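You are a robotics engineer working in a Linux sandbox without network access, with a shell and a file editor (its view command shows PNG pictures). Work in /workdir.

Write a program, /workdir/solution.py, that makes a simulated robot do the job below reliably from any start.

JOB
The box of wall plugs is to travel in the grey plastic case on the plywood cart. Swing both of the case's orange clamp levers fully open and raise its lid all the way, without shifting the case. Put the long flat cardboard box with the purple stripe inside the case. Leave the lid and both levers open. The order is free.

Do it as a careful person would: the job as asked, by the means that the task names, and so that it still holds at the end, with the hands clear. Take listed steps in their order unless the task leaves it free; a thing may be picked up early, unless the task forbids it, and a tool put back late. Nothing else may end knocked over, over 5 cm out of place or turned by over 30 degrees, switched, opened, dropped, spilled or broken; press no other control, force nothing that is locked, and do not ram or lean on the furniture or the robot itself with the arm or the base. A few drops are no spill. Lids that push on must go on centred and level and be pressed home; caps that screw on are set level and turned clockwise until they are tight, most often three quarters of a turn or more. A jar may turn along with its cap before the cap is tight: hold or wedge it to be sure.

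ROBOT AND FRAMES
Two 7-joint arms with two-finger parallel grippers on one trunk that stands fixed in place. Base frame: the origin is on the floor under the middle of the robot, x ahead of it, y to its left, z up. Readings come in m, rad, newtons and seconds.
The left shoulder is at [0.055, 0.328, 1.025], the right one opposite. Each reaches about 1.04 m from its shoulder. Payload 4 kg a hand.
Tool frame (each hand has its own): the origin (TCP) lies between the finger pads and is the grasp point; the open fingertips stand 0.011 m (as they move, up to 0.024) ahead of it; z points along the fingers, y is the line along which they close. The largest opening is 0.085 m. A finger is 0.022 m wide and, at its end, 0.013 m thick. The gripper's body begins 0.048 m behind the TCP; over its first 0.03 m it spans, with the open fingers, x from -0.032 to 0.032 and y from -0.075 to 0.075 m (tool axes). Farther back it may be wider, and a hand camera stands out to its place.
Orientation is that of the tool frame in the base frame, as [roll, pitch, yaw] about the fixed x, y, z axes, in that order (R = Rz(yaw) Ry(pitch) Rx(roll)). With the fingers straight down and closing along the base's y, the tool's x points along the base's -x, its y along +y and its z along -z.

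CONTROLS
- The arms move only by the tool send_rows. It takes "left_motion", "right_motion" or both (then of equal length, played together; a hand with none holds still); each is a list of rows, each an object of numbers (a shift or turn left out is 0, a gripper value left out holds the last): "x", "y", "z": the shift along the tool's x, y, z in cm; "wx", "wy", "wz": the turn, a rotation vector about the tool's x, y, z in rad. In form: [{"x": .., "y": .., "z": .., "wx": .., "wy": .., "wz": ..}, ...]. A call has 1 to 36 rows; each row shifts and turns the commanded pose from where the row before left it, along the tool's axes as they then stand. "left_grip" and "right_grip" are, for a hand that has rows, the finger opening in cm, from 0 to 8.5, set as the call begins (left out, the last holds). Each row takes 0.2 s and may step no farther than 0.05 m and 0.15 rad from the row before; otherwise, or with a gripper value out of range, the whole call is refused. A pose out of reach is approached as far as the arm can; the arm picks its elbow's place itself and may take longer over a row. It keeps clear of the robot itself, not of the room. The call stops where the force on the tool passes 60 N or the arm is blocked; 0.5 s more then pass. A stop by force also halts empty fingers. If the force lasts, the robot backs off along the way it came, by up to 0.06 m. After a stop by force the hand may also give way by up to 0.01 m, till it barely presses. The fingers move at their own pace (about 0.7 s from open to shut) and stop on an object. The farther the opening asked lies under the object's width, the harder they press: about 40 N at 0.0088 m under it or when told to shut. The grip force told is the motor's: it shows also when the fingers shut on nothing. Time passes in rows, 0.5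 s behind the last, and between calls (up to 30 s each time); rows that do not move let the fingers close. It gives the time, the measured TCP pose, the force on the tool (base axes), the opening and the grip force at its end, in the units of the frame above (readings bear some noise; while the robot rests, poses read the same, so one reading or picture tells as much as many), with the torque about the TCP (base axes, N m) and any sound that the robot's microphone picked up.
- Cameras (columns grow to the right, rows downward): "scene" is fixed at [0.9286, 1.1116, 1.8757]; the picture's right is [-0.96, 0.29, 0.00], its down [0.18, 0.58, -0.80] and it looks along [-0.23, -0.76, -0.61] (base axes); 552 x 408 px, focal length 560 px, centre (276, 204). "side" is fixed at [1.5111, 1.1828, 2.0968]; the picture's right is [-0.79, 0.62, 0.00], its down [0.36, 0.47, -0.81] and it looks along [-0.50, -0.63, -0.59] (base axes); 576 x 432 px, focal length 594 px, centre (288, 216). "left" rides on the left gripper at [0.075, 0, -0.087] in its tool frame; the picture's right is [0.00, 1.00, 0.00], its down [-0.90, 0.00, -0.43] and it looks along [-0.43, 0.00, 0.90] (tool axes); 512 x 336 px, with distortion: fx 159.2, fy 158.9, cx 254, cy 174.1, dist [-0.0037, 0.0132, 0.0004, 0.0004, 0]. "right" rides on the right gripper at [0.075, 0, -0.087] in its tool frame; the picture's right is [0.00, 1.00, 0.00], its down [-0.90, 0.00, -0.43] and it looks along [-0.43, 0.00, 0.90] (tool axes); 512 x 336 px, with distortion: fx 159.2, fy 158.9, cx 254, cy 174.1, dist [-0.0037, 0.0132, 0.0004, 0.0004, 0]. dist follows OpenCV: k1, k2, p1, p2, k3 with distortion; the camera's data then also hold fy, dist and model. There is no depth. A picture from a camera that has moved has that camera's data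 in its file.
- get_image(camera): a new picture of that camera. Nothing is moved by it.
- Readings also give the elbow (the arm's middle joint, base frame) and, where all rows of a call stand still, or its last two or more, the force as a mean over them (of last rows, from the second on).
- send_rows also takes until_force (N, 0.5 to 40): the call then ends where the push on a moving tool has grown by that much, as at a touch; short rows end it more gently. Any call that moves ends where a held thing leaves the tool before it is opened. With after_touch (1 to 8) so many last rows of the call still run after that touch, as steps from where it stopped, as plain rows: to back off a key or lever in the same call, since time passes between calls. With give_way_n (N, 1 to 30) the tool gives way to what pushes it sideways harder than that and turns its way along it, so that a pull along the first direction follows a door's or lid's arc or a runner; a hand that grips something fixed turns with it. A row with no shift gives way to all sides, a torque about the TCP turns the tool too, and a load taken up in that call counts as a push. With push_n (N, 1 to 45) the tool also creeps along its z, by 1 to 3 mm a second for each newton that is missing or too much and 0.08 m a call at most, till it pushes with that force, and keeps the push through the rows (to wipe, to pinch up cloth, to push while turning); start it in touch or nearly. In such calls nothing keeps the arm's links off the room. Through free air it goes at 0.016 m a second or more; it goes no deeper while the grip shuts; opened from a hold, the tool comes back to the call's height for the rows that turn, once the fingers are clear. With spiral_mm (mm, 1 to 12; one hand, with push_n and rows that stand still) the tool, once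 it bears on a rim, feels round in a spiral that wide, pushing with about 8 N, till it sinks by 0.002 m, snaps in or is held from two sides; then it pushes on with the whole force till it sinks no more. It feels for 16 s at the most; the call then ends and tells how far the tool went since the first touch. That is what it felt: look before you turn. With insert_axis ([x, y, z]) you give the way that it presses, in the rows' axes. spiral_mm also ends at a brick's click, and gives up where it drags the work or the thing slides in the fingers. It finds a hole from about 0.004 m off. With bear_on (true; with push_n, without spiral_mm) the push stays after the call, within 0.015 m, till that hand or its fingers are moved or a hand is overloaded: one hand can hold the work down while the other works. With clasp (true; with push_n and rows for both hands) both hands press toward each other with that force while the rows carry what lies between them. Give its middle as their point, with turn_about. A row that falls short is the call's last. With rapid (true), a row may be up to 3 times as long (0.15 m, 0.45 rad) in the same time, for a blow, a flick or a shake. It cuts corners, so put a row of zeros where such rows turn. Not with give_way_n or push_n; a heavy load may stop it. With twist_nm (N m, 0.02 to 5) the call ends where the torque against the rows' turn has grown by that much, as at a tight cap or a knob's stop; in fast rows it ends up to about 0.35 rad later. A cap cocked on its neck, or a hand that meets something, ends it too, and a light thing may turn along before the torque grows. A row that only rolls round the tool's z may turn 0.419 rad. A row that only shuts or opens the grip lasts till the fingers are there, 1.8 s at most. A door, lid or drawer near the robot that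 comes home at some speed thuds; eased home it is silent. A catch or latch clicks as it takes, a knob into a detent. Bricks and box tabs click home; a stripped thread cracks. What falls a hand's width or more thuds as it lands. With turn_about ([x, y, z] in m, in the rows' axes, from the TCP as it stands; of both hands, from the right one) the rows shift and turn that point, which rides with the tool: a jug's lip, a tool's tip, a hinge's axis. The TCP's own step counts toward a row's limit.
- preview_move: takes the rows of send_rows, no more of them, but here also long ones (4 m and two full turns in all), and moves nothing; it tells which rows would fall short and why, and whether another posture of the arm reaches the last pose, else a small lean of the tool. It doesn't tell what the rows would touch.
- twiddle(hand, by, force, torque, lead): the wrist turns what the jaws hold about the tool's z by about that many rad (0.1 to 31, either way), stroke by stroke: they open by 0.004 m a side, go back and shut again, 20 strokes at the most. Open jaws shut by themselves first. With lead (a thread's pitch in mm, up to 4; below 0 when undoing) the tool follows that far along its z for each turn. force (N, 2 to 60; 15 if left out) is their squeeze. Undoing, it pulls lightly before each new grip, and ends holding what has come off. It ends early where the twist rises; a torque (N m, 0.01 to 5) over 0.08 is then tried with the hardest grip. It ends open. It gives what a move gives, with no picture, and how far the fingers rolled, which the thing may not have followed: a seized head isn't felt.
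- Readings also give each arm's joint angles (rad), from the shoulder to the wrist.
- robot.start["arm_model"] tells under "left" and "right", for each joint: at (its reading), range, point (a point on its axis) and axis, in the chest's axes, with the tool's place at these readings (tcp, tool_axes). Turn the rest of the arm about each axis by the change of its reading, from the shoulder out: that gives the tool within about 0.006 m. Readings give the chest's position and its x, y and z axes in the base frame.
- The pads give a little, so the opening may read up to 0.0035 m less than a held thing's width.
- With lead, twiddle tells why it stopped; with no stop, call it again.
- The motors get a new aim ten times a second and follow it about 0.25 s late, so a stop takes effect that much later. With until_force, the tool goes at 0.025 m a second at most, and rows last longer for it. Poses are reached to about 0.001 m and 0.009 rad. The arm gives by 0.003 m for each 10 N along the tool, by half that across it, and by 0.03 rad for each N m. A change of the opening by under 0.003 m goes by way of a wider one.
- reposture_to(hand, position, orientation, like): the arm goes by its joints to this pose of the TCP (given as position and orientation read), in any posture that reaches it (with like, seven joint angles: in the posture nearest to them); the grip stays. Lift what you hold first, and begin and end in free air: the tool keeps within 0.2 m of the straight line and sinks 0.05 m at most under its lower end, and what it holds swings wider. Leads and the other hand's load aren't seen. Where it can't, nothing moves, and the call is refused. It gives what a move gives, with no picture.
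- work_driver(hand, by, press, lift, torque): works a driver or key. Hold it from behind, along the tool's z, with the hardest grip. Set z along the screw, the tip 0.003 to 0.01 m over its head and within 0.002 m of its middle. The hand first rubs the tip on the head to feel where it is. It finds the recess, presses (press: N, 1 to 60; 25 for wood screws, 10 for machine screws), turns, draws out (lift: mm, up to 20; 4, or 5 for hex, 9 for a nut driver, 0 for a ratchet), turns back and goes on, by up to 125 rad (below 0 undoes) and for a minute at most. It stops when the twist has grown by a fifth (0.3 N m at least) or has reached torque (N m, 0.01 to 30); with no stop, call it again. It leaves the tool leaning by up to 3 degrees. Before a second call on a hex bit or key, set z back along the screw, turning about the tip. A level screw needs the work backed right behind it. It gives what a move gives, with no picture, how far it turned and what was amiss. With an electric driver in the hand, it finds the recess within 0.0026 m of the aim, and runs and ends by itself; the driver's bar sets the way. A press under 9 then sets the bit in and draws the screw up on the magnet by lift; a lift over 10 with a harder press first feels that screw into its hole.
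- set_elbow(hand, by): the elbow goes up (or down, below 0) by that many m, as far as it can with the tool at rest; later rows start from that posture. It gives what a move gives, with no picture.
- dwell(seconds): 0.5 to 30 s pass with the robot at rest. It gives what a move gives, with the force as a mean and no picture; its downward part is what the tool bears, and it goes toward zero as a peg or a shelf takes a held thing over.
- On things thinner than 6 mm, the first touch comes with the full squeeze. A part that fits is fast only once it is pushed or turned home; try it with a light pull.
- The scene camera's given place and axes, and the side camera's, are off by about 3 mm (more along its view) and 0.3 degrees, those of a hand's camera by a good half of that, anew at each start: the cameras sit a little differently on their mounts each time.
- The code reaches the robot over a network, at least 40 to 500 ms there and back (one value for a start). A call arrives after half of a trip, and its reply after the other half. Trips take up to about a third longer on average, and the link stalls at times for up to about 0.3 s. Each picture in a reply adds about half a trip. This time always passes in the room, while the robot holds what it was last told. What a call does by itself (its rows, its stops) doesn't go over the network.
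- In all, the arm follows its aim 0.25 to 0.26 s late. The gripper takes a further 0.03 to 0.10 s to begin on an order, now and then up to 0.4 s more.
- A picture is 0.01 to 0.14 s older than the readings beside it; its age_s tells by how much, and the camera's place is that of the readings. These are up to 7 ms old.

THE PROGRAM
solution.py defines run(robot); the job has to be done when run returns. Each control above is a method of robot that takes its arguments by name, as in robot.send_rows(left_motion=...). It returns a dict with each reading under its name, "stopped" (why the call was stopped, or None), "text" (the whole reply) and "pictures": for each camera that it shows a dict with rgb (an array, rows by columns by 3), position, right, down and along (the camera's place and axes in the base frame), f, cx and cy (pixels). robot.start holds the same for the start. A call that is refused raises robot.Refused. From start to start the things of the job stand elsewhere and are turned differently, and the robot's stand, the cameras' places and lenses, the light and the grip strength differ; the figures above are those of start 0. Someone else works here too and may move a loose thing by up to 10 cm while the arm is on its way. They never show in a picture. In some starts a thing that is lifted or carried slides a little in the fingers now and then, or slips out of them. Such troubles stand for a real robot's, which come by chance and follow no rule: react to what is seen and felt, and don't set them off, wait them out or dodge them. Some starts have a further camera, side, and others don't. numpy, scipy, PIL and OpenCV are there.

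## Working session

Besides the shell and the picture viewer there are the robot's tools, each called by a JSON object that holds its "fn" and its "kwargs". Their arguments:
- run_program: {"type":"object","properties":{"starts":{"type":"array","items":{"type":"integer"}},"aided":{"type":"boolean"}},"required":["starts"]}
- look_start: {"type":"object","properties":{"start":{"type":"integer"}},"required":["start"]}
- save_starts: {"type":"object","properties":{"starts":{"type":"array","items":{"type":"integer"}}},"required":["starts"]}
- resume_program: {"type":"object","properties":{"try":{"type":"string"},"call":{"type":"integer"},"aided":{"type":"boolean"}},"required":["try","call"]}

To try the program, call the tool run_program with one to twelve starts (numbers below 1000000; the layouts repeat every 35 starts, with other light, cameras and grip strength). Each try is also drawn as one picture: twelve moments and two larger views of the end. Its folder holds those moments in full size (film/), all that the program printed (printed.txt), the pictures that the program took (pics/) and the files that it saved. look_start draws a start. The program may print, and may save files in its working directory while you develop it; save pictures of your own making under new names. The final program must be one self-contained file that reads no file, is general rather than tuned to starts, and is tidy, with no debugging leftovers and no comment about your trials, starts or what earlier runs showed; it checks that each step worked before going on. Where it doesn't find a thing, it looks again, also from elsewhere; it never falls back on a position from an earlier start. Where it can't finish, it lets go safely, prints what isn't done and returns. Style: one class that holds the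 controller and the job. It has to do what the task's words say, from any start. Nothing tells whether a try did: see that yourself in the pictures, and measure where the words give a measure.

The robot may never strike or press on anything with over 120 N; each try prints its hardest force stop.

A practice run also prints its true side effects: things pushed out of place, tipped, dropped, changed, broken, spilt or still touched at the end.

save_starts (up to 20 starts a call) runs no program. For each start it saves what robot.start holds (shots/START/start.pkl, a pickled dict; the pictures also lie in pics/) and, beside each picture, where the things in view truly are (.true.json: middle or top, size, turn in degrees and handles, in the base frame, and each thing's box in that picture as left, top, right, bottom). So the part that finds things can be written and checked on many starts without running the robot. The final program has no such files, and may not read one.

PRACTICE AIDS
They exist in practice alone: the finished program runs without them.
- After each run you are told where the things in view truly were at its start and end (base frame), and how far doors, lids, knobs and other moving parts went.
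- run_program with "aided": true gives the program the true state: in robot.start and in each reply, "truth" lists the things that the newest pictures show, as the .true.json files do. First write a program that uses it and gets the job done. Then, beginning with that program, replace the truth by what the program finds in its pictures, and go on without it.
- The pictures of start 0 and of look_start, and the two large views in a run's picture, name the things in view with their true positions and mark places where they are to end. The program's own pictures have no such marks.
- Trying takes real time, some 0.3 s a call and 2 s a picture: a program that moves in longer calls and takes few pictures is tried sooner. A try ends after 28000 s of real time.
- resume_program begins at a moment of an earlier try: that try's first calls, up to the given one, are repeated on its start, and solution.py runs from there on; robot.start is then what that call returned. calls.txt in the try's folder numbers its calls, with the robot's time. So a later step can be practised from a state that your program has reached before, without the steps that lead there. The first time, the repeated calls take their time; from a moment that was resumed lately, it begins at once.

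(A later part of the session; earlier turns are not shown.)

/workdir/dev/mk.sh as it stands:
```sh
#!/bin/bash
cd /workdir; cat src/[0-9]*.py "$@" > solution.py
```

```bash
cd /workdir && sed -n 1,290p src/40_job.py
```

```text
# ---------------------------------------------------------------- the controller and the job

ATTEMPTS = 10
LOOKOUTS = list(itertools.product((0.8, 0.5), (0.3, 0, -0.3)))
BOX_LIKENESS = 0.72         # the least likeness with which the box counts as seen from near by
WAY_SLACK = 0.04            # how far the hand may fall short on a way through free air
HOPELESS = -12              # the score of a plan that is not worth trying


class Job:
    """Each step checks its outcome and raises RuntimeError where it failed; the job then looks afresh and goes on."""

    def __init__(self, robot):
        self.robot = robot
        self.readings = robot.start
        self.fixed_cameras = [camera for camera in robot.start['pictures'] if camera not in HANDS]
        self.aim = {hand: self.tool(hand) for hand in HANDS}
        self.opening = {hand: FULL_OPENING for hand in HANDS}
        self.postured, self.at_work = set(), None
        self.heard = ''
        self.case = pose(-X) @ BENCH        # out of the way until it is found
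        self.lid, self.levers = 0.0, [0.0, 0.0]
        self.contents = None
        self.box, self.shape = None, PLUG_BOX       # the box's pose where it was last known to be
        self.holder, self.grasp = None, None        # the hand that holds the box, and its pose in the box's frame
        self.first_hold = None                      # that grasp as the fingers closed, and their camera's view then
        self.way_up = None                          # the box's poses up from a place where it can be set down
        self.missed = np.zeros((0, 4, 4))           # tool poses at which the fingers did not get round the box
        self.fallen = self.stowed = False

    # ---- moving

    def tool(self, hand):
        axes = Rotation.from_euler('xyz', self.readings[f'{hand}_orientation']).as_matrix()
        return pose(self.readings[f'{hand}_position'], axes)

    def in_case(self, poses):
        return np.linalg.inv(self.case) @ poses

    def shoulder(self, hand):
        """The shoulder in the case's frame."""
        return self.in_case(pose(SHOULDERS[hand]))[:3, 3]

    def nearest_hand(self, point):
        return min(HANDS, key=lambda hand: np.linalg.norm(self.shoulder(hand) - point))

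    def case_shape(self):
        return case_blocks(self.lid, self.levers)

    def hand_shape(self, hand):
        blocks = hand_blocks(self.opening[hand])
        return np.concatenate([[np.linalg.inv(self.grasp) @ self.shape], blocks]) if hand == self.holder else blocks

    def arm_links(self, hand):
        return arm_shape(SHOULDERS[hand], self.aim[hand][None])[1][0]

    def rows(self, hand, path):
        steps = np.linalg.inv(np.concatenate([[self.aim[hand]], path[:-1]])) @ path
        numbers = np.hstack([100 * steps[:, :3, 3], Rotation.from_matrix(steps[:, :3, :3]).as_rotvec()])
        return [dict(zip(('x', 'y', 'z', 'wx', 'wy', 'wz'), row)) for row in numbers.tolist()]

    def move(self, hand, goals, step=0.045, opening=None, touch=None, slack=0.012):
        """Goes through the poses. Tells whether a touch of the given force ended the way."""
        options = {} if touch is None else {'until_force': touch}
        if opening is not None:
            options[f'{hand}_grip'], self.opening[hand] = 100 * opening, opening
        path = subdivide(self.aim[hand], goals, step, 0.14)
        for part in np.array_split(path, -(-len(path) // 36)):
            self.readings = self.robot.send_rows(**{f'{hand}_motion': self.rows(hand, part)}, **options)
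            self.heard += ' '.join(line for line in self.readings['text'].splitlines() if line.startswith('heard'))
            distance, turn = apart(self.tool(hand), part[-1])
            stopped = self.readings['stopped'] or max(distance, 0.2 * turn) > slack and 'it fell short'
            self.aim[hand] = self.tool(hand) if stopped else part[-1]
            if self.holder and not self.holds(self.holder):
                self.fallen = True
                self.let_go()
                raise RuntimeError('the box slipped out of the fingers')
            if stopped and (touch is None or not self.readings['stopped']):
                raise RuntimeError(f'the {hand} hand was stopped: {stopped}')
            if stopped:
                return True
        return False

    def follow(self, hand, way, touch=None):
        """Follows a way through free air and settles at its end, making up for what the arm fell short on the way."""
        if self.move(hand, [*way, way[-1], way[-1]], touch=touch, slack=WAY_SLACK):
            raise RuntimeError(f'the {hand} hand met something on its way')
        if apart(self.tool(hand), way[-1])[0] > 0.004:
            self.aim[hand] = self.tool(hand)
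            self.move(hand, way[-1:])

    def grip(self, hand, opening):
        self.move(hand, [self.aim[hand]], opening=opening)

    def obstacles(self, hand):
        """The case and the other arm, in the case's frame."""
        other = OTHER[hand]
        arm = np.concatenate([self.aim[other] @ self.hand_shape(other), self.arm_links(other)])
        return np.concatenate([self.case_shape(), self.in_case(arm)])

    def way(self, hand, goal, opening=None):
        start, goal = self.in_case(np.array([self.aim[hand], goal]))
        shape = self.hand_shape(hand) if opening is None else hand_blocks(opening)
        lack, path = plan_way(SHOULDERS[hand], self.case, start, goal, shape, self.obstacles(hand))
        if lack > WAY_ROOM / 2:
            raise RuntimeError(f'there is no clear way for the {hand} hand')
        return self.case @ path

    def reposture(self, hand):
        """Goes to the hand's place of rest by the joints, into the posture that the plans count on."""
        goal = arm_pose(SHOULDERS[hand], AT_REST[hand])
        self.readings = self.robot.reposture_to(
            hand=hand, position=goal[:3, 3].tolist(), like=(AT_REST[hand] * JOINT_SIGNS[hand]).tolist(),
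            orientation=Rotation.from_matrix(goal[:3, :3]).as_euler('xyz').tolist())
        self.aim[hand] = self.tool(hand)
        self.postured.add(hand)

    def rest(self, hand):
        goal = arm_pose(SHOULDERS[hand], AT_REST[hand])
        if hand not in self.postured:
            self.move(hand, [pose(0.12 * Z) @ self.aim[hand]])
            self.reposture(hand)
        elif hand != self.holder and apart(self.aim[hand], goal)[0] > 0.01:
            self.follow(hand, self.way(hand, goal))

    def reaches(self, hand, path):
        picks = np.unique(np.linspace(0, len(path) - 1, 36).round().astype(int))
        return 'short' not in self.robot.preview_move(**{f'{hand}_motion': self.rows(hand, path[picks])})['text']

    def go(self, hand, task, opening=None):
        """Brings the hand to the first pose of a task, in a posture that gets through all of it.

        A hand that is to touch something gets its opening on the way, and goes the last stretch by feel.
        """
        self.rest(OTHER[hand])
        self.at_work = hand
        path = self.way(hand, task[0], opening)
        if hand != self.holder and not self.reaches(hand, np.concatenate([path, task])):
            self.rest(hand)
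            self.reposture(hand)
            path = self.way(hand, task[0], opening)
        if opening is None:
            return self.follow(hand, path)
        path = subdivide(self.aim[hand], path, 0.045, 0.14)
        early = len(path) // 3 if opening > self.opening[hand] else 0
        late = max([len(path) // 2, *np.flatnonzero(apart(path, path[-1])[0] > 0.03)])
        if early:
            self.move(hand, path[:early], slack=WAY_SLACK)
        self.move(hand, path[early:late + 1], opening=opening, slack=WAY_SLACK)
        self.follow(hand, path[late + 1:], touch=4)

    def best_hand(self, plan):
        """The free hand for which a plan, made from its name, scores best; the score; the plan."""
        plans = {hand: plan(hand) for hand in HANDS if hand != self.holder}
        hand = max(plans, key=lambda hand: plans[hand][0] + (hand == self.at_work))
        return (hand, *plans[hand])

    # ---- looking

    def view(self, camera):
        """A new picture, in the base frame."""
        hiding = [self.case @ grown(self.case_shape()[:int(self.lid > 0)], -0.004)]
        for hand in HANDS:
            blocks = np.concatenate([hand_blocks(self.opening[hand]), hand_blocks(FULL_OPENING)[FINGERS:2 * FINGERS]])
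            hiding += [grown(self.aim[hand] @ blocks, 0.004), self.arm_links(hand)]
        return view_of(self.robot.get_image(camera=camera)['pictures'][camera], np.concatenate(hiding))

    def look(self, points, hand=None, rolls=(-60, 60)):
        """A view from a hand that is brought over the points, which are given in the case's frame."""
        def plan(hand):
            return plan_look(self.shoulder(hand), points, self.hand_shape(hand), self.case_shape(), self.lid, rolls)

        hand, _, tool = self.best_hand(plan) if hand is None else (hand, *plan(hand))
        self.go(hand, self.case @ tool[None])
        return self.view(hand)

    def scout(self, *spots):
        """Views of the bench, in its frame: from the fixed cameras, then from a hand over one spot after another."""
        for camera in self.fixed_cameras:
            yield within(BENCH, self.view(camera))
        for x, y in (*spots, *LOOKOUTS):
            yield within(BENCH, self.look(place(self.in_case(BENCH @ pose((x, y, 0.1))), CUBE * [0.1, 0.1, 0])))

    def survey(self):
        """Finds the case, and how its lid and levers stand."""
        for hand in HANDS:
            self.rest(hand)
        for view in self.scout():
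            likeness, guess = spot_case(view)
            if likeness > (0.7 if self.lid else 0.6):
                if self.measure_case(BENCH @ guess):
                    return
            elif self.lid > 0 and self.check_open_case(within(np.linalg.inv(BENCH) @ self.case, view)):
                return
        raise RuntimeError('the case is not to be seen')

    def measure_case(self, guess):
        """Measures the shut case from two views, between which the camera turns half round, and finds its front."""
        self.case, self.lid = guess, 0.0
        hand, corners = self.nearest_hand(0), CUBE[1::2] * [0.12, 0.14, LID_TOP]
        views = [within(guess, self.look(corners, hand, rolls)) for rolls in ((-100, -70), (70, 100))]
        matches, motions = zip(*[fit_edges(view, LID_EDGES, 0.025) for view in views])
        if min(matches) < 0.42 or apart(*motions)[0] > 0.02:
            return False
        motion = settle(np.array(motions), [view['eye'] for view in views])
        sides = [motion, motion @ HALF_TURN]
        seen = [[lever_angle([within(side, view) for view in views], index, 0) for index in (0, 1)] for side in sides]
        missing = [angles.count(None) for angles in seen]
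        if missing[0] == missing[1]:
            return False
        self.case = guess @ sides[np.argmin(missing)]
        for index, angle in enumerate(seen[np.argmin(missing)]):
            if angle is not None:
                self.note_lever(index, angle)
        return True

    def check_open_case(self, view):
        """Tells whether the view shows the case in its place with the lid up, and notes how lid and levers stand."""
        match, motion = fit_edges(view, RIM_EDGES, 0.012)
        view = within(motion, view)
        angle = lid_angle(view)
        if match < 0.45 or angle is None:
            return False
        if self.lid < LID_OPEN or angle < 92:
            self.lid = LID_OPEN if angle > LID_OPEN - 2 else angle - 2
        for index in (0, 1):
            if self.levers[index] == LEVER_OPEN and (lever_angle([view], index, self.lid) or 0) < 62:
                self.see_lever(index)
        return True

    def note_lever(self, index, angle):
        """A lever counts as fully open once it was pushed all the way and no picture denies it."""
        if self.levers[index] < LEVER_OPEN or angle < 66:
            self.levers[index] = 0 if angle < 18 else min(angle, 70)

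    def see_lever(self, index):
        for rolls in ((-60, 60), (60, 100), (-100, -60)):
            view = within(self.case, self.look(PIVOTS[index] + (CUBE + X + Z) * 0.03, rolls=rolls))
            angle = lever_angle([view], index, self.lid)
            if angle is not None:
                return self.note_lever(index, angle)
        raise RuntimeError('a lever is not to be seen')

    def check_case(self, hand):
        edges = RIM_EDGES if self.lid else LID_EDGES
        views = (within(self.case, self.view(camera)) for camera in (hand, *self.fixed_cameras))
        if not any(fit_edges(view, edges, 0.01)[0] > 0.45 for view in views):
            raise RuntimeError('the case is no longer where it was')

    # ---- levers and lid

    def drag_lever(self, index):
        hand, _, path = self.best_hand(lambda hand: plan_drag(self.shoulder(hand), index, self.levers, self.lid))
        path = self.case @ path
        self.go(hand, np.concatenate([pose(HOVER * Z) @ path[:1], path]), opening=0)
        self.check_case(hand)
        self.move(hand, pose(-0.006 * Z) @ path[:1], step=0.004, touch=2.5)
        if self.aim[hand][2, 3] > path[0, 2, 3] + 0.007:
            raise RuntimeError('the fingers met something over the lever')
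        self.move(hand, pose(-np.outer(BEARING, Z)) @ path, step=0.005)
        self.move(hand, pose(HOVER * Z) @ path[-1:], step=0.008)
        self.levers[index] = LEVER_DRAGGED
        self.see_lever(index)

    def best_push(self, index, lid):
        return self.best_hand(lambda hand: plan_push(self.shoulder(hand), index, self.levers, lid))

    def push_lever(self, index, hand, path):
        path = self.case @ path
        self.go(hand, np.concatenate([pose(HOVER * Z) @ path[:1], path[:5]]), opening=0)
        self.check_case(hand)
        self.heard = ''
        if self.move(hand, path[:1], step=0.004, touch=4):
            self.move(hand, pose(HOVER * Z) @ path[:1], step=0.008)
        else:
            self.move(hand, path[1:5], step=0.005)
            for further in path[5:]:
                if 'click' not in self.heard:
                    self.move(hand, [further], step=0.002)
            self.move(hand, [pose(HOVER * Z) @ path[2]], step=0.01)
            self.levers[index] = LEVER_OPEN
        if 'click' not in self.heard:
            self.see_lever(index)

    def open_lever(self, index):
        """Opens a lever fully; or, where the rest is better reached with the lid up, only till it frees the lid."""
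        for _ in range(6):
            if self.levers[index] < LEVER_FREE:
```

```bash
cd /workdir && sed -n 291,540p src/40_job.py
```

```text
                self.drag_lever(index)
            elif self.levers[index] < LEVER_OPEN:
                hand, value, path = self.best_push(index, self.lid)
                if self.lid == 0 and value < -1 and value < self.best_push(index, LID_OPEN)[1] - 0.8:
                    return
                self.push_lever(index, hand, path)
        if self.levers[index] < LEVER_OPEN:
            raise RuntimeError('a lever does not open')

    def raise_lid(self):
        hand, _, arc = self.best_hand(lambda hand: plan_hook(self.shoulder(hand), self.lid, self.levers))
        entry = self.case @ hook_entry(arc[0], self.lid)
        under = self.case @ pose(lid_frame(self.lid)[:3, :3] @ [0, 0, -0.006]) @ arc[0]
        clear = self.case @ hook_entry(hook_entry(arc[-3], LID_OPEN), LID_OPEN)
        arc = self.case @ arc
        self.go(hand, np.concatenate([[entry], arc]), opening=HOOK_OPENING)
        self.check_case(hand)
        if self.move(hand, [under], step=0.005, touch=3) or self.move(hand, arc[:2], step=0.005, touch=6):
            self.move(hand, [under, entry], step=0.005)
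            raise RuntimeError('the lid does not come up')
        self.lid = 90.0
        self.move(hand, arc[2:-1])
        at_its_stop = self.move(hand, arc[-1:], step=0.0012, touch=1.8)
        self.move(hand, [arc[-3], clear], step=0.01)
        if not at_its_stop:
            raise RuntimeError("the lid's stop was not felt")
        self.lid = LID_OPEN

    def open_case(self):
        order = np.argsort([np.linalg.norm(self.shoulder(self.nearest_hand(pivot)) - pivot) for pivot in PIVOTS])
        if self.lid < LID_OPEN:
            for index in order:
                self.open_lever(index)
            self.raise_lid()
        for index in order:
            self.open_lever(index)

    # ---- the box

    def look_inside(self):
        view = within(self.case, self.look(CUBE[1::2] * [0.12, 0.17, FLOOR]))
        match, motion = fit_edges(view, RIM_EDGES, 0.012)
        if match < 0.42:
            raise RuntimeError('the open case is not seen where it was')
        return within(motion, view)

    def find_box(self):
        """Finds the box from afar, and measures it from near by, from its left and from its right."""
        for view in self.scout(*([] if self.box is None else [self.box[:2, 3], self.case[:2, 3]])):
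            likeness, guess = spot_box(view)
            if likeness < 0.6:
                continue
            corners = place(self.in_case(BENCH @ guess) @ PLUG_BOX, CUBE)
            hand = self.nearest_hand(corners.mean(0))
            aside = 0.2 * unit(np.cross(corners.mean(0) - self.shoulder(hand), Z))
            views = [self.look(np.vstack([corners, corners + shift]), hand) for shift in (aside, -aside)]
            likeness, box, shape = measure_box([within(BENCH, near) for near in views])
            if likeness > BOX_LIKENESS:
                self.box, self.shape = BENCH @ box, shape
                return
        raise RuntimeError('the box is not to be seen')

    def box_is_inside(self):
        corners = place(self.in_case(self.box) @ self.shape, CUBE)
        return (np.abs(corners) < [0.13, 0.18, 0.08]).all()

    def holds(self, hand):
        return self.readings[f'{hand}_grasp_force'] > HOLDING

    def let_go(self):
        hand, self.holder = self.holder, None
        self.box = self.aim[hand] @ np.linalg.inv(self.grasp)
        self.grip(hand, 2 * self.shape[1, 1] + RELEASE)

    def close_on_box(self, hand, grasp):
        """Grips gently: as for the box's wider side first, and only then as for its narrower one."""
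        for shape in (PLUG_BOX, ON_ITS_SIDE):
            width = 2 * shape[1, 1]
            self.grip(hand, width - SQUEEZE)
            if self.holds(hand) and self.readings[f'{hand}_finger_gap'] > width + 0.0015:
                # Too deep: the links behind the pads have met the box's edges.
                self.grip(hand, width + RELEASE)
                self.move(hand, [self.aim[hand] @ np.linalg.inv(grasp) @ pose(0.005 * Z) @ grasp])
                self.grip(hand, width - SQUEEZE)
            if self.holds(hand):
                self.holder, self.grasp, self.shape = hand, pose((shape - self.shape)[2, 2] * Z) @ grasp, shape
                self.first_hold = self.grasp, within(self.tool(hand) @ np.linalg.inv(self.grasp), self.view(hand))
                return True
        self.grip(hand, PICK_OPENING)
        return False

    def track_box(self):
        """Notes how the box sits in the fingers now."""
        grasp, before = self.first_hold
        likeness, motion = slide_between(before, self.view(self.holder), self.shape)
        if likeness > 0.5:
            self.grasp = np.linalg.inv(motion) @ grasp

    def level_grasp(self):
        """The grasp once the box rests: one that hangs askew between the pads turns level as it is set down."""
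        return pose(self.grasp[:3, 3], self.first_hold[0][:3, :3])

    def take(self, hand, approach, grasp):
        if self.move(hand, approach, step=0.005, touch=4) or not self.close_on_box(hand, grasp):
            self.missed = np.concatenate([self.missed, approach[-1:]])
            self.move(hand, approach[:1], step=0.01)
            raise RuntimeError('the fingers did not get round the box')

    def choose_pick(self):
        """The hand that picks the box up, the box's pose with its x away from that hand's shoulder, and the grasp."""
        box, case = self.in_case(self.box), self.case_shape()
        boxes = {hand: box if (box[:3, 3] - self.shoulder(hand)) @ box[:3, 0] > 0 else box @ HALF_TURN
                 for hand in HANDS}

        def picking(hand, grasps):
            distance, turn = apart(self.case @ boxes[hand] @ grasps[:, None], self.missed)
            tried = np.exp(-(distance / 0.03) ** 2 - (turn / 0.3) ** 2).sum(1)
            return pick_merit(self.shoulder(hand), boxes[hand], self.shape, grasps, case)[0] - 12 * tried

        hand, offered, offer = self.best_hand(lambda hand: plan_offer(self.shape, partial(picking, hand)))
        alone, grasp = plan_grasp(self.shoulder(hand), self.shape, case, self.contents, partial(picking, hand))
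        if alone < offered - 1.5 and alone < offered - 1.5 + self.plan_taking(OTHER[hand], offer)[0]:
            grasp = offer
        if picking(hand, grasp[None])[0] < HOPELESS:
            raise RuntimeError('no hand gets at the box')
        return hand, boxes[hand], grasp

    def pick_up(self):
        hand, box, grasp = self.choose_pick()
        way_up = pick_merit(self.shoulder(hand), box, self.shape, grasp[None], self.case_shape())[1][0]
        self.go(hand, self.case @ way_up[::-1], opening=PICK_OPENING)
        view = within(self.case, self.view(hand))
        likeness, seen = fit_box([view], box, self.shape, [0.003, 0.012, 0.012, 0, 5])
        distance, turn = apart(seen, box)
        if likeness < BOX_LIKENESS or distance > 0.01 or turn > 0.07:
            raise RuntimeError('the box is no longer where it was')
        way_up = self.case @ seen @ np.linalg.inv(box) @ way_up
        self.take(hand, way_up[::-1], grasp)
        self.way_up = way_up @ np.linalg.inv(self.grasp)
        self.move(hand, way_up[1:], step=0.01)
        self.track_box()

    def plan_taking(self, taker, given):
        """The score and the grasp with which a hand takes the box from the other's grasp."""
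        value, grasp = plan_grasp(self.shoulder(taker), self.shape, self.case_shape(), self.contents,
                                  lambda grasps: sharing_merit(grasps, HALF_TURN @ given))
        return value, HALF_TURN @ grasp

    def hand_over(self, grasp):
        giver, taker = self.holder, OTHER[self.holder]
        shoulders = np.array([self.shoulder(giver), self.shoulder(taker)])
        self.rest(taker)
        obstacles = self.obstacles(giver), self.case_shape()
        source = self.in_case(self.box)[:3, 3]
        box = self.case @ plan_meeting(shoulders, [self.grasp, grasp], self.shape, obstacles, source)[1]
        self.go(giver, [box @ self.grasp])
        backs = pose(np.outer([-APPROACH, 0], Z))
        self.go(taker, box @ grasp @ backs, opening=FULL_OPENING)
        self.track_box()
        if sharing_merit(grasp[None], self.grasp)[0] < -0.9:
            raise RuntimeError('the box has slid in the fingers')
        self.take(taker, self.aim[giver] @ np.linalg.inv(self.grasp) @ grasp @ backs, grasp)
        self.grip(giver, FULL_OPENING)
        self.move(giver, self.aim[giver] @ backs[:1], step=0.015)

    def plan_stowing(self):
        """The score of the holder's best place in the case, and the box's way up from there."""
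        grasp = self.level_grasp()
        value, way_up = plan_place(self.shoulder(self.holder), self.shape, grasp, self.case_shape(), self.contents)
        return value, self.case @ way_up @ np.linalg.inv(grasp)

    def set_down(self):
        """Brings the box over its place, lowers it till it rests, lets go and rises again."""
        hand = self.holder
        self.go(hand, self.way_up[::-1] @ self.level_grasp())
        self.track_box()
        way_up = self.way_up @ self.level_grasp()
        self.move(hand, [*way_up[::-1], pose(-0.02 * Z) @ way_up[0]], step=0.004, touch=5)
        self.grasp = self.level_grasp()
        self.let_go()
        self.move(hand, way_up[1:], step=0.015)

    def stow_box(self):
        if self.contents is None:
            self.contents = case_contents(self.look_inside())
        if self.holder is None:
            self.find_box()
            fallen, self.fallen = self.fallen, False
            if self.box_is_inside() and not fallen:
                return
            self.pick_up()
        value, way_up = self.plan_stowing()
        if value < -2:
            other_value, grasp = self.plan_taking(OTHER[self.holder], self.grasp)
            if other_value > value + 1:
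                self.hand_over(grasp)
                way_up = self.plan_stowing()[1]
        self.way_up = way_up
        self.set_down()
        likeness, seen = fit_box([self.look_inside()], self.in_case(self.box), self.shape, [0, 0.03, 0.015, 0.015, 8])
        self.box = self.case @ seen
        if likeness < BOX_LIKENESS or not self.box_is_inside():
            raise RuntimeError('the box is not seen inside the case')

    # ---- the job

    def work(self):
        if self.holder is None:
            self.survey()
            self.open_case()
        if not self.stowed:
            self.stow_box()
            self.stowed = True
        self.survey()

    def attempt(self, step, *arguments):
        try:
            step(*arguments)
        except (RuntimeError, self.robot.Refused) as trouble:
            print(f'Trouble: {trouble}.')
            return False
        return True

    def undone(self):
        return [text for text, done in (('a lever is not fully open', min(self.levers) == LEVER_OPEN),
                                        ('the lid is not raised all the way', self.lid == LID_OPEN),
                                        ('the box is not in the case', self.stowed)) if not done]

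    def run(self):
        done = any(self.attempt(self.work) and not self.undone() for _ in range(ATTEMPTS))
        if self.holder:
            self.attempt(self.set_down)
        for hand in HANDS:
            self.attempt(self.rest, hand)
        if done:
            print('The box is in the case; the lid and both levers are open.')
        else:
            print(f'Not done: {", ".join(self.undone()) or "the last check of the lid and the levers"}.')


def run(robot):
    Job(robot).run()
```

```bash
cd /workdir && dev/mk.sh && wc -l solution.py && grep -n -i -E "truth|pickle|open\(|spy|debug|log\.txt" solution.py; python3 -m pyflakes solution.py 2>&1 | head; python3 -c "import solution" && md5sum solution.py && cp solution.py dev/final_candidate_036.py
```

```text
1412 solution.py
python3.13: No module named pyflakes
9afd7104065e8208d3f614bbc8bdcd71  solution.py
```

{"fn": "run_program", "kwargs": {"starts": [113,114,115,116,117,118,119,120,121,122,123,124]}}

```text
start 113: the program ran to its end; ended at 323 s after 106 calls; force stops 0; side effects: none; picture: runs/036_start113/film.png
truly, at the start (base frame, m): wiring case first catch middle [0.796, -0.307, 0.959], turned to 0.0 degrees (shut 0.0, open 80.0); wiring case second catch middle [0.939, -0.145, 0.959], turned to 0.0 degrees (shut 0.0, open 80.0); wiring case lid middle [0.765, -0.136, 0.978], turned to -0.0 degrees (shut 0.0, open 105.0); wall plug box middle [0.896, 0.372, 1.026], turned 175.0 degrees; cover cap bag middle [0.559, 0.345, 0.974]; hinge pack middle [0.546, 0.338, 0.921], turned -139.0 degrees; fittings carton middle [0.59, 0.286, 0.929], turned -139.0 degrees; lid middle [0.694, 0.281, 1.08], turned -135.0 degrees; shelf pin bag middle [0.578, 0.189, 0.901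]; hand wipe tub middle [0.694, 0.281, 0.982], turned -135.0 degrees; spirit level middle [0.612, 0.619, 0.914], turned -132.0 degrees; wall plug middle [0.707, 0.509, 0.885], turned -85.0 degrees
truly, at the end (base frame, m): wiring case first catch middle [0.814, -0.323, 0.939], turned to 80.0 degrees (shut 0.0, open 80.0); wiring case second catch middle [0.957, -0.161, 0.939], turned to 80.0 degrees (shut 0.0, open 80.0); wiring case lid middle [0.638, -0.024, 1.106], turned to 105.0 degrees (shut 0.0, open 105.0); wall plug box middle [0.721, -0.092, 0.906], turned 65.0 degrees; wiring case top [0.764, -0.135, 0.885], turned 49.0 degrees
truly, parts that move: wiring case first catch turns from 0 (shut) to 80 (open) degrees: 0 at the start, 0 to 80 on the way, 80 at the end; wiring case second catch turns from 0 (shut) to 80 (open) degrees: 0 at the start, 0 to 80 on the way, 80 at the end; wiring case lid turns from 0 (shut) to 105 (open) degrees: -0 at the start, -0 to 105 on the way, 105 at the end; sander switch slides from 0 (shut) to 14 (open) mm: 0 at the start, 0 to 0 on the way, 0 at the end; sander battery release key turns from 0 (shut) to 12 (open) degrees: -0 at the start, -0 to -0 on the way, -0 at the end; drill driver chuck turns from 0 (shut) to 360 (open) degrees: -0 at the start, -0 to -0 on the way, -0 at the end
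The box is in the case; the lid and both levers are open.

start 114: the program ran to its end; ended at 269 s after 91 calls; force stops 0; side effects: none; picture: runs/036_start114/film.png
truly, at the start (base frame, m): wiring case first catch middle [0.89, -0.082, 0.959], turned to 0.0 degrees (shut 0.0, open 80.0); wiring case second catch middle [0.741, 0.074, 0.959], turned to 0.0 degrees (shut 0.0, open 80.0); wiring case lid middle [0.716, -0.098, 0.978], turned to -0.0 degrees (shut 0.0, open 105.0); wall plug box middle [0.896, 0.372, 1.026], turned 175.0 degrees; cover cap bag middle [0.559, 0.345, 0.974]; hinge pack middle [0.546, 0.338, 0.921], turned -139.0 degrees; fittings carton middle [0.59, 0.286, 0.929], turned -139.0 degrees; lid middle [0.694, 0.281, 1.08], turned -135.0 degrees; shelf pin bag middle [0.578, 0.189, 0.901]; hand wipe tub middle [0.694, 0.281, 0.982], turned -135.0 degrees; spirit level middle [0.612, 0.619, 0.914], turned -132.0 degrees; wall plug middle [0.707, 0.509, 0.885], turned -85.0 degrees
truly, at the end (base frame, m): wiring case first catch middle [0.907, -0.066, 0.939], turned to 80.0 degrees (shut 0.0, open 80.0); wiring case second catch middle [0.759, 0.091, 0.939], turned to 80.0 degrees (shut 0.0, open 80.0); wiring case lid middle [0.594, -0.215, 1.106], turned to 105.0 degrees (shut 0.0, open 105.0); wall plug box middle [0.735, -0.185, 0.906], turned 143.0 degrees; wiring case top [0.716, -0.099, 0.885], turned 133.0 degrees
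truly, parts that move: wiring case first catch turns from 0 (shut) to 80 (open) degrees: 0 at the start, 0 to 80 on the way, 80 at the end; wiring case second catch turns from 0 (shut) to 80 (open) degrees: 0 at the start, 0 to 80 on the way, 80 at the end; wiring case lid turns from 0 (shut) to 105 (open) degrees: -0 at the start, -0 to 105 on the way, 105 at the end; sander switch slides from 0 (shut) to 14 (open) mm: 0 at the start, 0 to 0 on the way, 0 at the end; sander battery release key turns from 0 (shut) to 12 (open) degrees: -0 at the start, -0 to -0 on the way, -0 at the end; drill driver chuck turns from 0 (shut) to 360 (open) degrees: -0 at the start, -0 to -0 on the way, -0 at the end; drill driver trigger slides from 0 (shut) to 8 (open) mm: -0 at the start, -0 to -0 on the way, -0 at the end
The box is in the case; the lid and both levers are open.

start 115: the program ran to its end; ended at 253 s after 89 calls; force stops 0; side effects: none; picture: runs/036_start115/film.png
truly, at the start (base frame, m): wiring case first catch middle [0.772, 0.028, 0.959], turned to 0.0 degrees (shut 0.0, open 80.0); wiring case second catch middle [0.618, -0.124, 0.959], turned to 0.0 degrees (shut 0.0, open 80.0); wiring case lid middle [0.791, -0.145, 0.978], turned to -0.0 degrees (shut 0.0, open 105.0); wall plug box middle [0.896, 0.372, 1.026], turned 175.0 degrees; cover cap bag middle [0.559, 0.345, 0.974]; hinge pack middle [0.546, 0.338, 0.921], turned -139.0 degrees; fittings carton middle [0.59, 0.286, 0.929], turned -139.0 degrees; lid middle [0.694, 0.281, 1.08], turned -135.0 degrees; shelf pin bag middle [0.578, 0.189, 0.901]; hand wipe tub middle [0.694, 0.281, 0.982], turned -135.0 degrees; spirit level middle [0.612, 0.619, 0.914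], turned -132.0 degrees; wall plug middle [0.707, 0.509, 0.885], turned -85.0 degrees
truly, at the end (base frame, m): wiring case first catch middle [0.755, 0.045, 0.939], turned to 80.0 degrees (shut 0.0, open 80.0); wiring case second catch middle [0.602, -0.107, 0.939], turned to 80.0 degrees (shut 0.0, open 80.0); wiring case lid middle [0.91, -0.265, 1.106], turned to 105.0 degrees (shut 0.0, open 105.0); wall plug box middle [0.866, -0.092, 0.906], turned 150.0 degrees; wiring case top [0.792, -0.146, 0.885], turned -135.0 degrees
truly, parts that move: wiring case first catch turns from 0 (shut) to 80 (open) degrees: 0 at the start, 0 to 80 on the way, 80 at the end; wiring case second catch turns from 0 (shut) to 80 (open) degrees: 0 at the start, 0 to 80 on the way, 80 at the end; wiring case lid turns from 0 (shut) to 105 (open) degrees: -0 at the start, -0 to 105 on the way, 105 at the end; sander switch slides from 0 (shut) to 14 (open) mm: 0 at the start, 0 to 0 on the way, 0 at the end; sander battery release key turns from 0 (shut) to 12 (open) degrees: -0 at the start, -0 to -0 on the way, -0 at the end; drill driver chuck turns from 0 (shut) to 360 (open) degrees: -0 at the start, -0 to -0 on the way, -0 at the end; cart front first drawer slides from 0 (shut) to 400 (open) mm: 0 at the start, 0 to 0 on the way, 0 at the end
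The box is in the case; the lid and both levers are open.

start 116: the program ran to its end; ended at 266 s after 92 calls; force stops 0; side effects: none; picture: runs/036_start116/film.png
truly, at the start (base frame, m): wiring case first catch middle [0.822, 0.129, 0.959], turned to 0.0 degrees (shut 0.0, open 80.0); wiring case second catch middle [0.678, -0.032, 0.959], turned to 0.0 degrees (shut 0.0, open 80.0); wiring case lid middle [0.852, -0.043, 0.978], turned to -0.0 degrees (shut 0.0, open 105.0); wall plug box middle [0.931, 0.407, 1.026], turned 175.0 degrees; cover cap bag middle [0.595, 0.38, 0.974]; hinge pack middle [0.581, 0.373, 0.921], turned -139.0 degrees; fittings carton middle [0.626, 0.322, 0.929], turned -139.0 degrees; shelf pin bag middle [0.613, 0.224, 0.901]; lid middle [0.73, 0.317, 1.08], turned -135.0 degrees; hand wipe tub middle [0.73, 0.317, 0.982], turned -135.0 degrees
truly, at the end (base frame, m): wiring case first catch middle [0.805, 0.145, 0.939], turned to 79.9 degrees (shut 0.0, open 80.0); wiring case second catch middle [0.66, -0.016, 0.939], turned to 80.0 degrees (shut 0.0, open 80.0); wiring case lid middle [0.978, -0.156, 1.106], turned to 105.0 degrees (shut 0.0, open 105.0); wall plug box middle [0.937, 0.018, 0.906], turned 162.0 degrees; wiring case top [0.853, -0.044, 0.885], turned -132.0 degrees
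truly, parts that move: wiring case first catch turns from 0 (shut) to 80 (open) degrees: 0 at the start, 0 to 79.9 on the way, 79.9 at the end; wiring case second catch turns from 0 (shut) to 80 (open) degrees: 0 at the start, 0 to 80 on the way, 80 at the end; wiring case lid turns from 0 (shut) to 105 (open) degrees: -0 at the start, -0 to 105 on the way, 105 at the end; cart front first drawer slides from 0 (shut) to 400 (open) mm: 0 at the start, 0 to 0 on the way, 0 at the end; drill driver chuck turns from 0 (shut) to 360 (open) degrees: -0 at the start, -0 to -0 on the way, -0 at the end; sander switch slides from 0 (shut) to 14 (open) mm: 0 at the start, 0 to 0 on the way, 0 at the end; sander battery release key turns from 0 (shut) to 12 (open) degrees: -0 at the start, -0 to -0 on the way, -0 at the end
The box is in the case; the lid and both levers are open.

start 117: the program ran to its end; ended at 334 s after 122 calls; force stops 0; side effects: none; picture: runs/036_start117/film.png
truly, at the start (base frame, m): wiring case first catch middle [0.752, -0.241, 0.959], turned to 0.0 degrees (shut 0.0, open 80.0); wiring case second catch middle [0.904, -0.088, 0.959], turned to 0.0 degrees (shut 0.0, open 80.0); wiring case lid middle [0.731, -0.068, 0.978], turned to -0.0 degrees (shut 0.0, open 105.0); wall plug box middle [0.86, 0.407, 1.026], turned 175.0 degrees; cover cap bag middle [0.524, 0.38, 0.974]; hinge pack middle [0.511, 0.373, 0.921], turned -139.0 degrees; fittings carton middle [0.555, 0.322, 0.929], turned -139.0 degrees; lid middle [0.659, 0.317, 1.08], turned -135.0 degrees; shelf pin bag middle [0.543, 0.224, 0.901]; hand wipe tub middle [0.659, 0.317, 0.982], turned -135.0 degrees; spirit level middle [0.576, 0.654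, 0.914], turned -132.0 degrees; wall plug middle [0.672, 0.544, 0.885], turned -85.0 degrees
truly, at the end (base frame, m): wiring case first catch middle [0.768, -0.258, 0.939], turned to 80.0 degrees (shut 0.0, open 80.0); wiring case second catch middle [0.921, -0.105, 0.939], turned to 80.0 degrees (shut 0.0, open 80.0); wiring case lid middle [0.611, 0.052, 1.106], turned to 105.0 degrees (shut 0.0, open 105.0); wall plug box middle [0.684, -0.024, 0.906], turned 62.0 degrees; wiring case top [0.73, -0.067, 0.885], turned 45.0 degrees; cover cap bag middle [0.524, 0.38, 0.974]
truly, parts that move: wiring case first catch turns from 0 (shut) to 80 (open) degrees: 0 at the start, 0 to 80 on the way, 80 at the end; wiring case second catch turns from 0 (shut) to 80 (open) degrees: 0 at the start, 0 to 80 on the way, 80 at the end; wiring case lid turns from 0 (shut) to 105 (open) degrees: -0 at the start, -0 to 105 on the way, 105 at the end; sander switch slides from 0 (shut) to 14 (open) mm: 0 at the start, 0 to 0 on the way, 0 at the end; sander battery release key turns from 0 (shut) to 12 (open) degrees: -0 at the start, -0 to -0 on the way, -0 at the end; drill driver chuck turns from 0 (shut) to 360 (open) degrees: -0 at the start, -0 to -0 on the way, -0 at the end
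Trouble: the lid does not come up.
The box is in the case; the lid and both levers are open.

start 118: the program ran to its end; ended at 298 s after 103 calls; force stops 0; side effects: none; picture: runs/036_start118/film.png
truly, at the start (base frame, m): wiring case first catch middle [0.734, -0.261, 0.959], turned to 0.0 degrees (shut 0.0, open 80.0); wiring case second catch middle [0.902, -0.126, 0.959], turned to 0.0 degrees (shut 0.0, open 80.0); wiring case lid middle [0.732, -0.087, 0.978], turned to -0.0 degrees (shut 0.0, open 105.0); wall plug box middle [0.86, 0.407, 1.026], turned 175.0 degrees; cover cap bag middle [0.524, 0.38, 0.974]; hinge pack middle [0.511, 0.373, 0.921], turned -139.0 degrees; fittings carton middle [0.555, 0.322, 0.929], turned -139.0 degrees; lid middle [0.659, 0.317, 1.08], turned -135.0 degrees; shelf pin bag middle [0.543, 0.224, 0.901]; hand wipe tub middle [0.659, 0.317, 0.982], turned -135.0 degrees; wiring case middle [0.731, -0.086, 0.922], turned 39.0 degrees; spirit level middle [0.576, 0.654, 0.914], turned -132.0 degrees; wall plug middle [0.672, 0.544, 0.885], turned -85.0 degrees
truly, at the end (base frame, m): wiring case first catch middle [0.749, -0.28, 0.939], turned to 80.0 degrees (shut 0.0, open 80.0); wiring case second catch middle [0.917, -0.144, 0.939], turned to 80.0 degrees (shut 0.0, open 80.0); wiring case lid middle [0.625, 0.044, 1.106], turned to 105.0 degrees (shut 0.0, open 105.0); wall plug box middle [0.688, -0.042, 0.906], turned 56.0 degrees; wiring case top [0.731, -0.086, 0.885], turned 39.0 degrees; cover cap bag middle [0.524, 0.38, 0.974]
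truly, parts that move: wiring case first catch turns from 0 (shut) to 80 (open) degrees: 0 at the start, 0 to 80 on the way, 80 at the end; wiring case second catch turns from 0 (shut) to 80 (open) degrees: 0 at the start, 0 to 80 on the way, 80 at the end; wiring case lid turns from 0 (shut) to 105 (open) degrees: -0 at the start, -0 to 105 on the way, 105 at the end; sander switch slides from 0 (shut) to 14 (open) mm: 0 at the start, 0 to 0 on the way, 0 at the end; sander battery release key turns from 0 (shut) to 12 (open) degrees: -0 at the start, -0 to -0 on the way, -0 at the end; drill driver chuck turns from 0 (shut) to 360 (open) degrees: -0 at the start, -0 to -0 on the way, -0 at the end
The box is in the case; the lid and both levers are open.

start 119: the program ran to its end; ended at 269 s after 90 calls; force stops 0; side effects: none; picture: runs/036_start119/film.png
truly, at the start (base frame, m): wiring case first catch middle [0.511, -0.136, 0.959], turned to 0.0 degrees (shut 0.0, open 80.0); wiring case second catch middle [0.651, -0.3, 0.959], turned to 0.0 degrees (shut 0.0, open 80.0); wiring case lid middle [0.685, -0.129, 0.978], turned to -0.0 degrees (shut 0.0, open 105.0); wall plug box middle [0.896, 0.372, 1.026], turned 175.0 degrees; cover cap bag middle [0.559, 0.345, 0.974]; hinge pack middle [0.546, 0.338, 0.921], turned -139.0 degrees; fittings carton middle [0.59, 0.286, 0.929], turned -139.0 degrees; lid middle [0.694, 0.281, 1.08], turned -135.0 degrees; shelf pin bag middle [0.578, 0.189, 0.901]; hand wipe tub middle [0.694, 0.281, 0.982], turned -135.0 degrees; spirit level middle [0.612, 0.619, 0.914], turned -132.0 degrees; wiring case middle [0.686, -0.129, 0.922], turned -50.0 degrees; wall plug middle [0.707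, 0.509, 0.885], turned -85.0 degrees
truly, at the end (base frame, m): wiring case first catch middle [0.493, -0.151, 0.939], turned to 80.0 degrees (shut 0.0, open 80.0); wiring case second catch middle [0.633, -0.316, 0.939], turned to 80.0 degrees (shut 0.0, open 80.0); wiring case lid middle [0.814, -0.019, 1.106], turned to 105.0 degrees (shut 0.0, open 105.0); wall plug box middle [0.653, -0.059, 0.906], turned -164.0 degrees; wiring case top [0.686, -0.129, 0.885], turned -50.0 degrees
truly, parts that move: wiring case first catch turns from 0 (shut) to 80 (open) degrees: 0 at the start, 0 to 80 on the way, 80 at the end; wiring case second catch turns from 0 (shut) to 80 (open) degrees: 0 at the start, 0 to 80 on the way, 80 at the end; wiring case lid turns from 0 (shut) to 105 (open) degrees: -0 at the start, -0 to 105 on the way, 105 at the end; sander switch slides from 0 (shut) to 14 (open) mm: 0 at the start, 0 to 0 on the way, 0 at the end; sander battery release key turns from 0 (shut) to 12 (open) degrees: -0 at the start, -0 to -0 on the way, -0 at the end; drill driver chuck turns from 0 (shut) to 360 (open) degrees: -0 at the start, -0 to -0 on the way, -0 at the end
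The box is in the case; the lid and both levers are open.

start 120: the program ran to its end; ended at 260 s after 90 calls; force stops 0; side effects: none; picture: runs/036_start120/film.png
truly, at the start (base frame, m): wiring case first catch middle [0.552, -0.086, 0.959], turned to 0.0 degrees (shut 0.0, open 80.0); wiring case second catch middle [0.705, -0.238, 0.959], turned to 0.0 degrees (shut 0.0, open 80.0); wiring case lid middle [0.726, -0.065, 0.978], turned to -0.0 degrees (shut 0.0, open 105.0); wall plug box middle [0.896, 0.443, 1.026], turned 175.0 degrees; cover cap bag middle [0.559, 0.415, 0.974]; hinge pack middle [0.546, 0.408, 0.921], turned -139.0 degrees; fittings carton middle [0.59, 0.357, 0.929], turned -139.0 degrees; shelf pin bag middle [0.578, 0.259, 0.901]; lid middle [0.694, 0.352, 1.08], turned -135.0 degrees; hand wipe tub middle [0.694, 0.352, 0.982], turned -135.0 degrees; wiring case middle [0.726, -0.064, 0.922], turned -45.0 degrees
truly, at the end (base frame, m): wiring case first catch middle [0.536, -0.102, 0.939], turned to 80.0 degrees (shut 0.0, open 80.0); wiring case second catch middle [0.688, -0.255, 0.939], turned to 80.0 degrees (shut 0.0, open 80.0); wiring case lid middle [0.845, 0.055, 1.106], turned to 105.0 degrees (shut 0.0, open 105.0); wall plug box middle [0.697, -0.008, 0.906], turned -163.0 degrees; wiring case top [0.726, -0.064, 0.885], turned -45.0 degrees; cover cap bag middle [0.559, 0.415, 0.974]
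truly, parts that move: wiring case first catch turns from 0 (shut) to 80 (open) degrees: 0 at the start, 0 to 80 on the way, 80 at the end; wiring case second catch turns from 0 (shut) to 80 (open) degrees: 0 at the start, 0 to 80 on the way, 80 at the end; wiring case lid turns from 0 (shut) to 105 (open) degrees: -0 at the start, -0 to 105 on the way, 105 at the end; sander switch slides from 0 (shut) to 14 (open) mm: 0 at the start, 0 to 0 on the way, 0 at the end; sander battery release key turns from 0 (shut) to 12 (open) degrees: -0 at the start, -0 to -0 on the way, -0 at the end; drill driver chuck turns from 0 (shut) to 360 (open) degrees: -0 at the start, -0 to -0 on the way, -0 at the end
The box is in the case; the lid and both levers are open.

start 121: the program ran to its end; ended at 253 s after 91 calls; force stops 0; side effects: none; picture: runs/036_start121/film.png
truly, at the start (base frame, m): wiring case first catch middle [0.913, -0.148, 0.959], turned to 0.0 degrees (shut 0.0, open 80.0); wiring case second catch middle [0.751, -0.005, 0.959], turned to 0.0 degrees (shut 0.0, open 80.0); wiring case lid middle [0.742, -0.179, 0.978], turned to -0.0 degrees (shut 0.0, open 105.0); wall plug box middle [0.931, 0.337, 1.026], turned 175.0 degrees; cover cap bag middle [0.595, 0.309, 0.974]; hinge pack middle [0.581, 0.302, 0.921], turned -139.0 degrees; fittings carton middle [0.626, 0.251, 0.929], turned -139.0 degrees; lid middle [0.73, 0.246, 1.08], turned -135.0 degrees; shelf pin bag middle [0.613, 0.153, 0.901]; hand wipe tub middle [0.73, 0.246, 0.982], turned -135.0 degrees; spirit level middle [0.647, 0.583, 0.914], turned -132.0 degrees
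truly, at the end (base frame, m): wiring case first catch middle [0.929, -0.13, 0.939], turned to 80.0 degrees (shut 0.0, open 80.0); wiring case second catch middle [0.767, 0.013, 0.939], turned to 80.0 degrees (shut 0.0, open 80.0); wiring case lid middle [0.63, -0.306, 1.106], turned to 105.0 degrees (shut 0.0, open 105.0); wall plug box middle [0.751, -0.263, 0.906], turned 138.0 degrees; wiring case top [0.741, -0.18, 0.885], turned 139.0 degrees
truly, parts that move: wiring case first catch turns from 0 (shut) to 80 (open) degrees: 0 at the start, 0 to 80 on the way, 80 at the end; wiring case second catch turns from 0 (shut) to 80 (open) degrees: 0 at the start, 0 to 80 on the way, 80 at the end; wiring case lid turns from 0 (shut) to 105 (open) degrees: -0 at the start, -0 to 105 on the way, 105 at the end; sander switch slides from 0 (shut) to 14 (open) mm: 0 at the start, 0 to 0 on the way, 0 at the end; drill driver chuck turns from 0 (shut) to 360 (open) degrees: -0 at the start, -0 to -0 on the way, -0 at the end; sander battery release key turns from 0 (shut) to 12 (open) degrees: -0 at the start, -0 to -0 on the way, -0 at the end; drill driver trigger slides from 0 (shut) to 8 (open) mm: -0 at the start, -0 to -0 on the way, -0 at the end
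The box is in the case; the lid and both levers are open.

start 122: the program ran to its end; ended at 332 s after 103 calls; force stops 0; side effects: none; picture: runs/036_start122/film.png
truly, at the start (base frame, m): wiring case first catch middle [0.774, -0.293, 0.959], turned to 0.0 degrees (shut 0.0, open 80.0); wiring case second catch middle [0.932, -0.145, 0.959], turned to 0.0 degrees (shut 0.0, open 80.0); wiring case lid middle [0.759, -0.119, 0.978], turned to -0.0 degrees (shut 0.0, open 105.0); wall plug box middle [0.896, 0.372, 1.026], turned 175.0 degrees; cover cap bag middle [0.559, 0.345, 0.974]; hinge pack middle [0.546, 0.338, 0.921], turned -139.0 degrees; fittings carton middle [0.59, 0.286, 0.929], turned -139.0 degrees; lid middle [0.694, 0.281, 1.08], turned -135.0 degrees; shelf pin bag middle [0.578, 0.189, 0.901]; hand wipe tub middle [0.694, 0.281, 0.982], turned -135.0 degrees; wiring case middle [0.759, -0.118, 0.922], turned 43.0 degrees; spirit level middle [0.612, 0.619, 0.914], turned -132.0 degrees; wall plug middle [0.707, 0.509, 0.885], turned -85.0 degrees
truly, at the end (base frame, m): wiring case first catch middle [0.79, -0.31, 0.939], turned to 80.0 degrees (shut 0.0, open 80.0); wiring case second catch middle [0.948, -0.163, 0.939], turned to 80.0 degrees (shut 0.0, open 80.0); wiring case lid middle [0.644, 0.005, 1.106], turned to 105.0 degrees (shut 0.0, open 105.0); wall plug box middle [0.718, -0.073, 0.906], turned 60.0 degrees; wiring case top [0.759, -0.118, 0.885], turned 43.0 degrees
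truly, parts that move: wiring case first catch turns from 0 (shut) to 80 (open) degrees: 0 at the start, 0 to 80 on the way, 80 at the end; wiring case second catch turns from 0 (shut) to 80 (open) degrees: 0 at the start, 0 to 80 on the way, 80 at the end; wiring case lid turns from 0 (shut) to 105 (open) degrees: -0 at the start, -0 to 105 on the way, 105 at the end; sander switch slides from 0 (shut) to 14 (open) mm: 0 at the start, 0 to 0 on the way, 0 at the end; sander battery release key turns from 0 (shut) to 12 (open) degrees: -0 at the start, -0 to -0 on the way, -0 at the end; drill driver chuck turns from 0 (shut) to 360 (open) degrees: -0 at the start, -0 to -0 on the way, -0 at the end; drill driver trigger slides from 0 (shut) to 8 (open) mm: -0 at the start, -0 to -0 on the way, -0 at the end
The box is in the case; the lid and both levers are open.

start 123: the program ran to its end; ended at 263 s after 87 calls; force stops 0; side effects: none; picture: runs/036_start123/film.png
truly, at the start (base frame, m): wiring case first catch middle [0.603, -0.236, 0.959], turned to 0.0 degrees (shut 0.0, open 80.0); wiring case second catch middle [0.762, -0.382, 0.959], turned to 0.0 degrees (shut 0.0, open 80.0); wiring case lid middle [0.775, -0.208, 0.978], turned to -0.0 degrees (shut 0.0, open 105.0); wall plug box middle [0.896, 0.372, 1.026], turned 175.0 degrees; cover cap bag middle [0.559, 0.345, 0.974]; hinge pack middle [0.546, 0.338, 0.921], turned -139.0 degrees; fittings carton middle [0.59, 0.286, 0.929], turned -139.0 degrees; lid middle [0.694, 0.281, 1.08], turned -135.0 degrees; shelf pin bag middle [0.578, 0.189, 0.901]; hand wipe tub middle [0.694, 0.281, 0.982], turned -135.0 degrees; spirit level middle [0.612, 0.619, 0.914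], turned -132.0 degrees
truly, at the end (base frame, m): wiring case first catch middle [0.587, -0.253, 0.939], turned to 80.0 degrees (shut 0.0, open 80.0); wiring case second catch middle [0.746, -0.399, 0.939], turned to 80.0 degrees (shut 0.0, open 80.0); wiring case lid middle [0.89, -0.083, 1.106], turned to 105.0 degrees (shut 0.0, open 105.0); wall plug box middle [0.784, -0.141, 0.906], turned 159.0 degrees; wiring case top [0.776, -0.207, 0.885], turned -43.0 degrees
truly, parts that move: wiring case first catch turns from 0 (shut) to 80 (open) degrees: 0 at the start, 0 to 80 on the way, 80 at the end; wiring case second catch turns from 0 (shut) to 80 (open) degrees: 0 at the start, 0 to 80 on the way, 80 at the end; wiring case lid turns from 0 (shut) to 105 (open) degrees: -0 at the start, -0 to 105 on the way, 105 at the end; sander switch slides from 0 (shut) to 14 (open) mm: 0 at the start, 0 to 0 on the way, 0 at the end; drill driver chuck turns from 0 (shut) to 360 (open) degrees: -0 at the start, -0 to -0 on the way, -0 at the end
The box is in the case; the lid and both levers are open.

start 124: the program ran to its end; ended at 283 s after 94 calls; force stops 0; side effects: none; picture: runs/036_start124/film.png
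truly, at the start (base frame, m): wiring case first catch middle [0.548, -0.171, 0.959], turned to 0.0 degrees (shut 0.0, open 80.0); wiring case second catch middle [0.701, -0.323, 0.959], turned to 0.0 degrees (shut 0.0, open 80.0); wiring case lid middle [0.721, -0.15, 0.978], turned to -0.0 degrees (shut 0.0, open 105.0); wall plug box middle [0.896, 0.372, 1.026], turned 175.0 degrees; cover cap bag middle [0.559, 0.345, 0.974]; hinge pack middle [0.546, 0.338, 0.921], turned -139.0 degrees; fittings carton middle [0.59, 0.286, 0.929], turned -139.0 degrees; lid middle [0.694, 0.281, 1.08], turned -135.0 degrees; shelf pin bag middle [0.578, 0.189, 0.901]; hand wipe tub middle [0.694, 0.281, 0.982], turned -135.0 degrees; spirit level middle [0.612, 0.619, 0.914], turned -132.0 degrees
truly, at the end (base frame, m): wiring case first catch middle [0.531, -0.188, 0.939], turned to 80.0 degrees (shut 0.0, open 80.0); wiring case second catch middle [0.685, -0.34, 0.939], turned to 80.0 degrees (shut 0.0, open 80.0); wiring case lid middle [0.841, -0.03, 1.106], turned to 105.0 degrees (shut 0.0, open 105.0); wall plug box middle [0.681, -0.082, 0.906], turned -160.0 degrees; wiring case top [0.722, -0.149, 0.885], turned -45.0 degrees
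truly, parts that move: wiring case first catch turns from 0 (shut) to 80 (open) degrees: 0 at the start, 0 to 80 on the way, 80 at the end; wiring case second catch turns from 0 (shut) to 80 (open) degrees: 0 at the start, 0 to 80 on the way, 80 at the end; wiring case lid turns from 0 (shut) to 105 (open) degrees: -0 at the start, -0 to 105 on the way, 105 at the end; sander switch slides from 0 (shut) to 14 (open) mm: 0 at the start, 0 to 0 on the way, 0 at the end; drill driver chuck turns from 0 (shut) to 360 (open) degrees: -0 at the start, -0 to -0 on the way, -0 at the end
The box is in the case; the lid and both levers are open.
```

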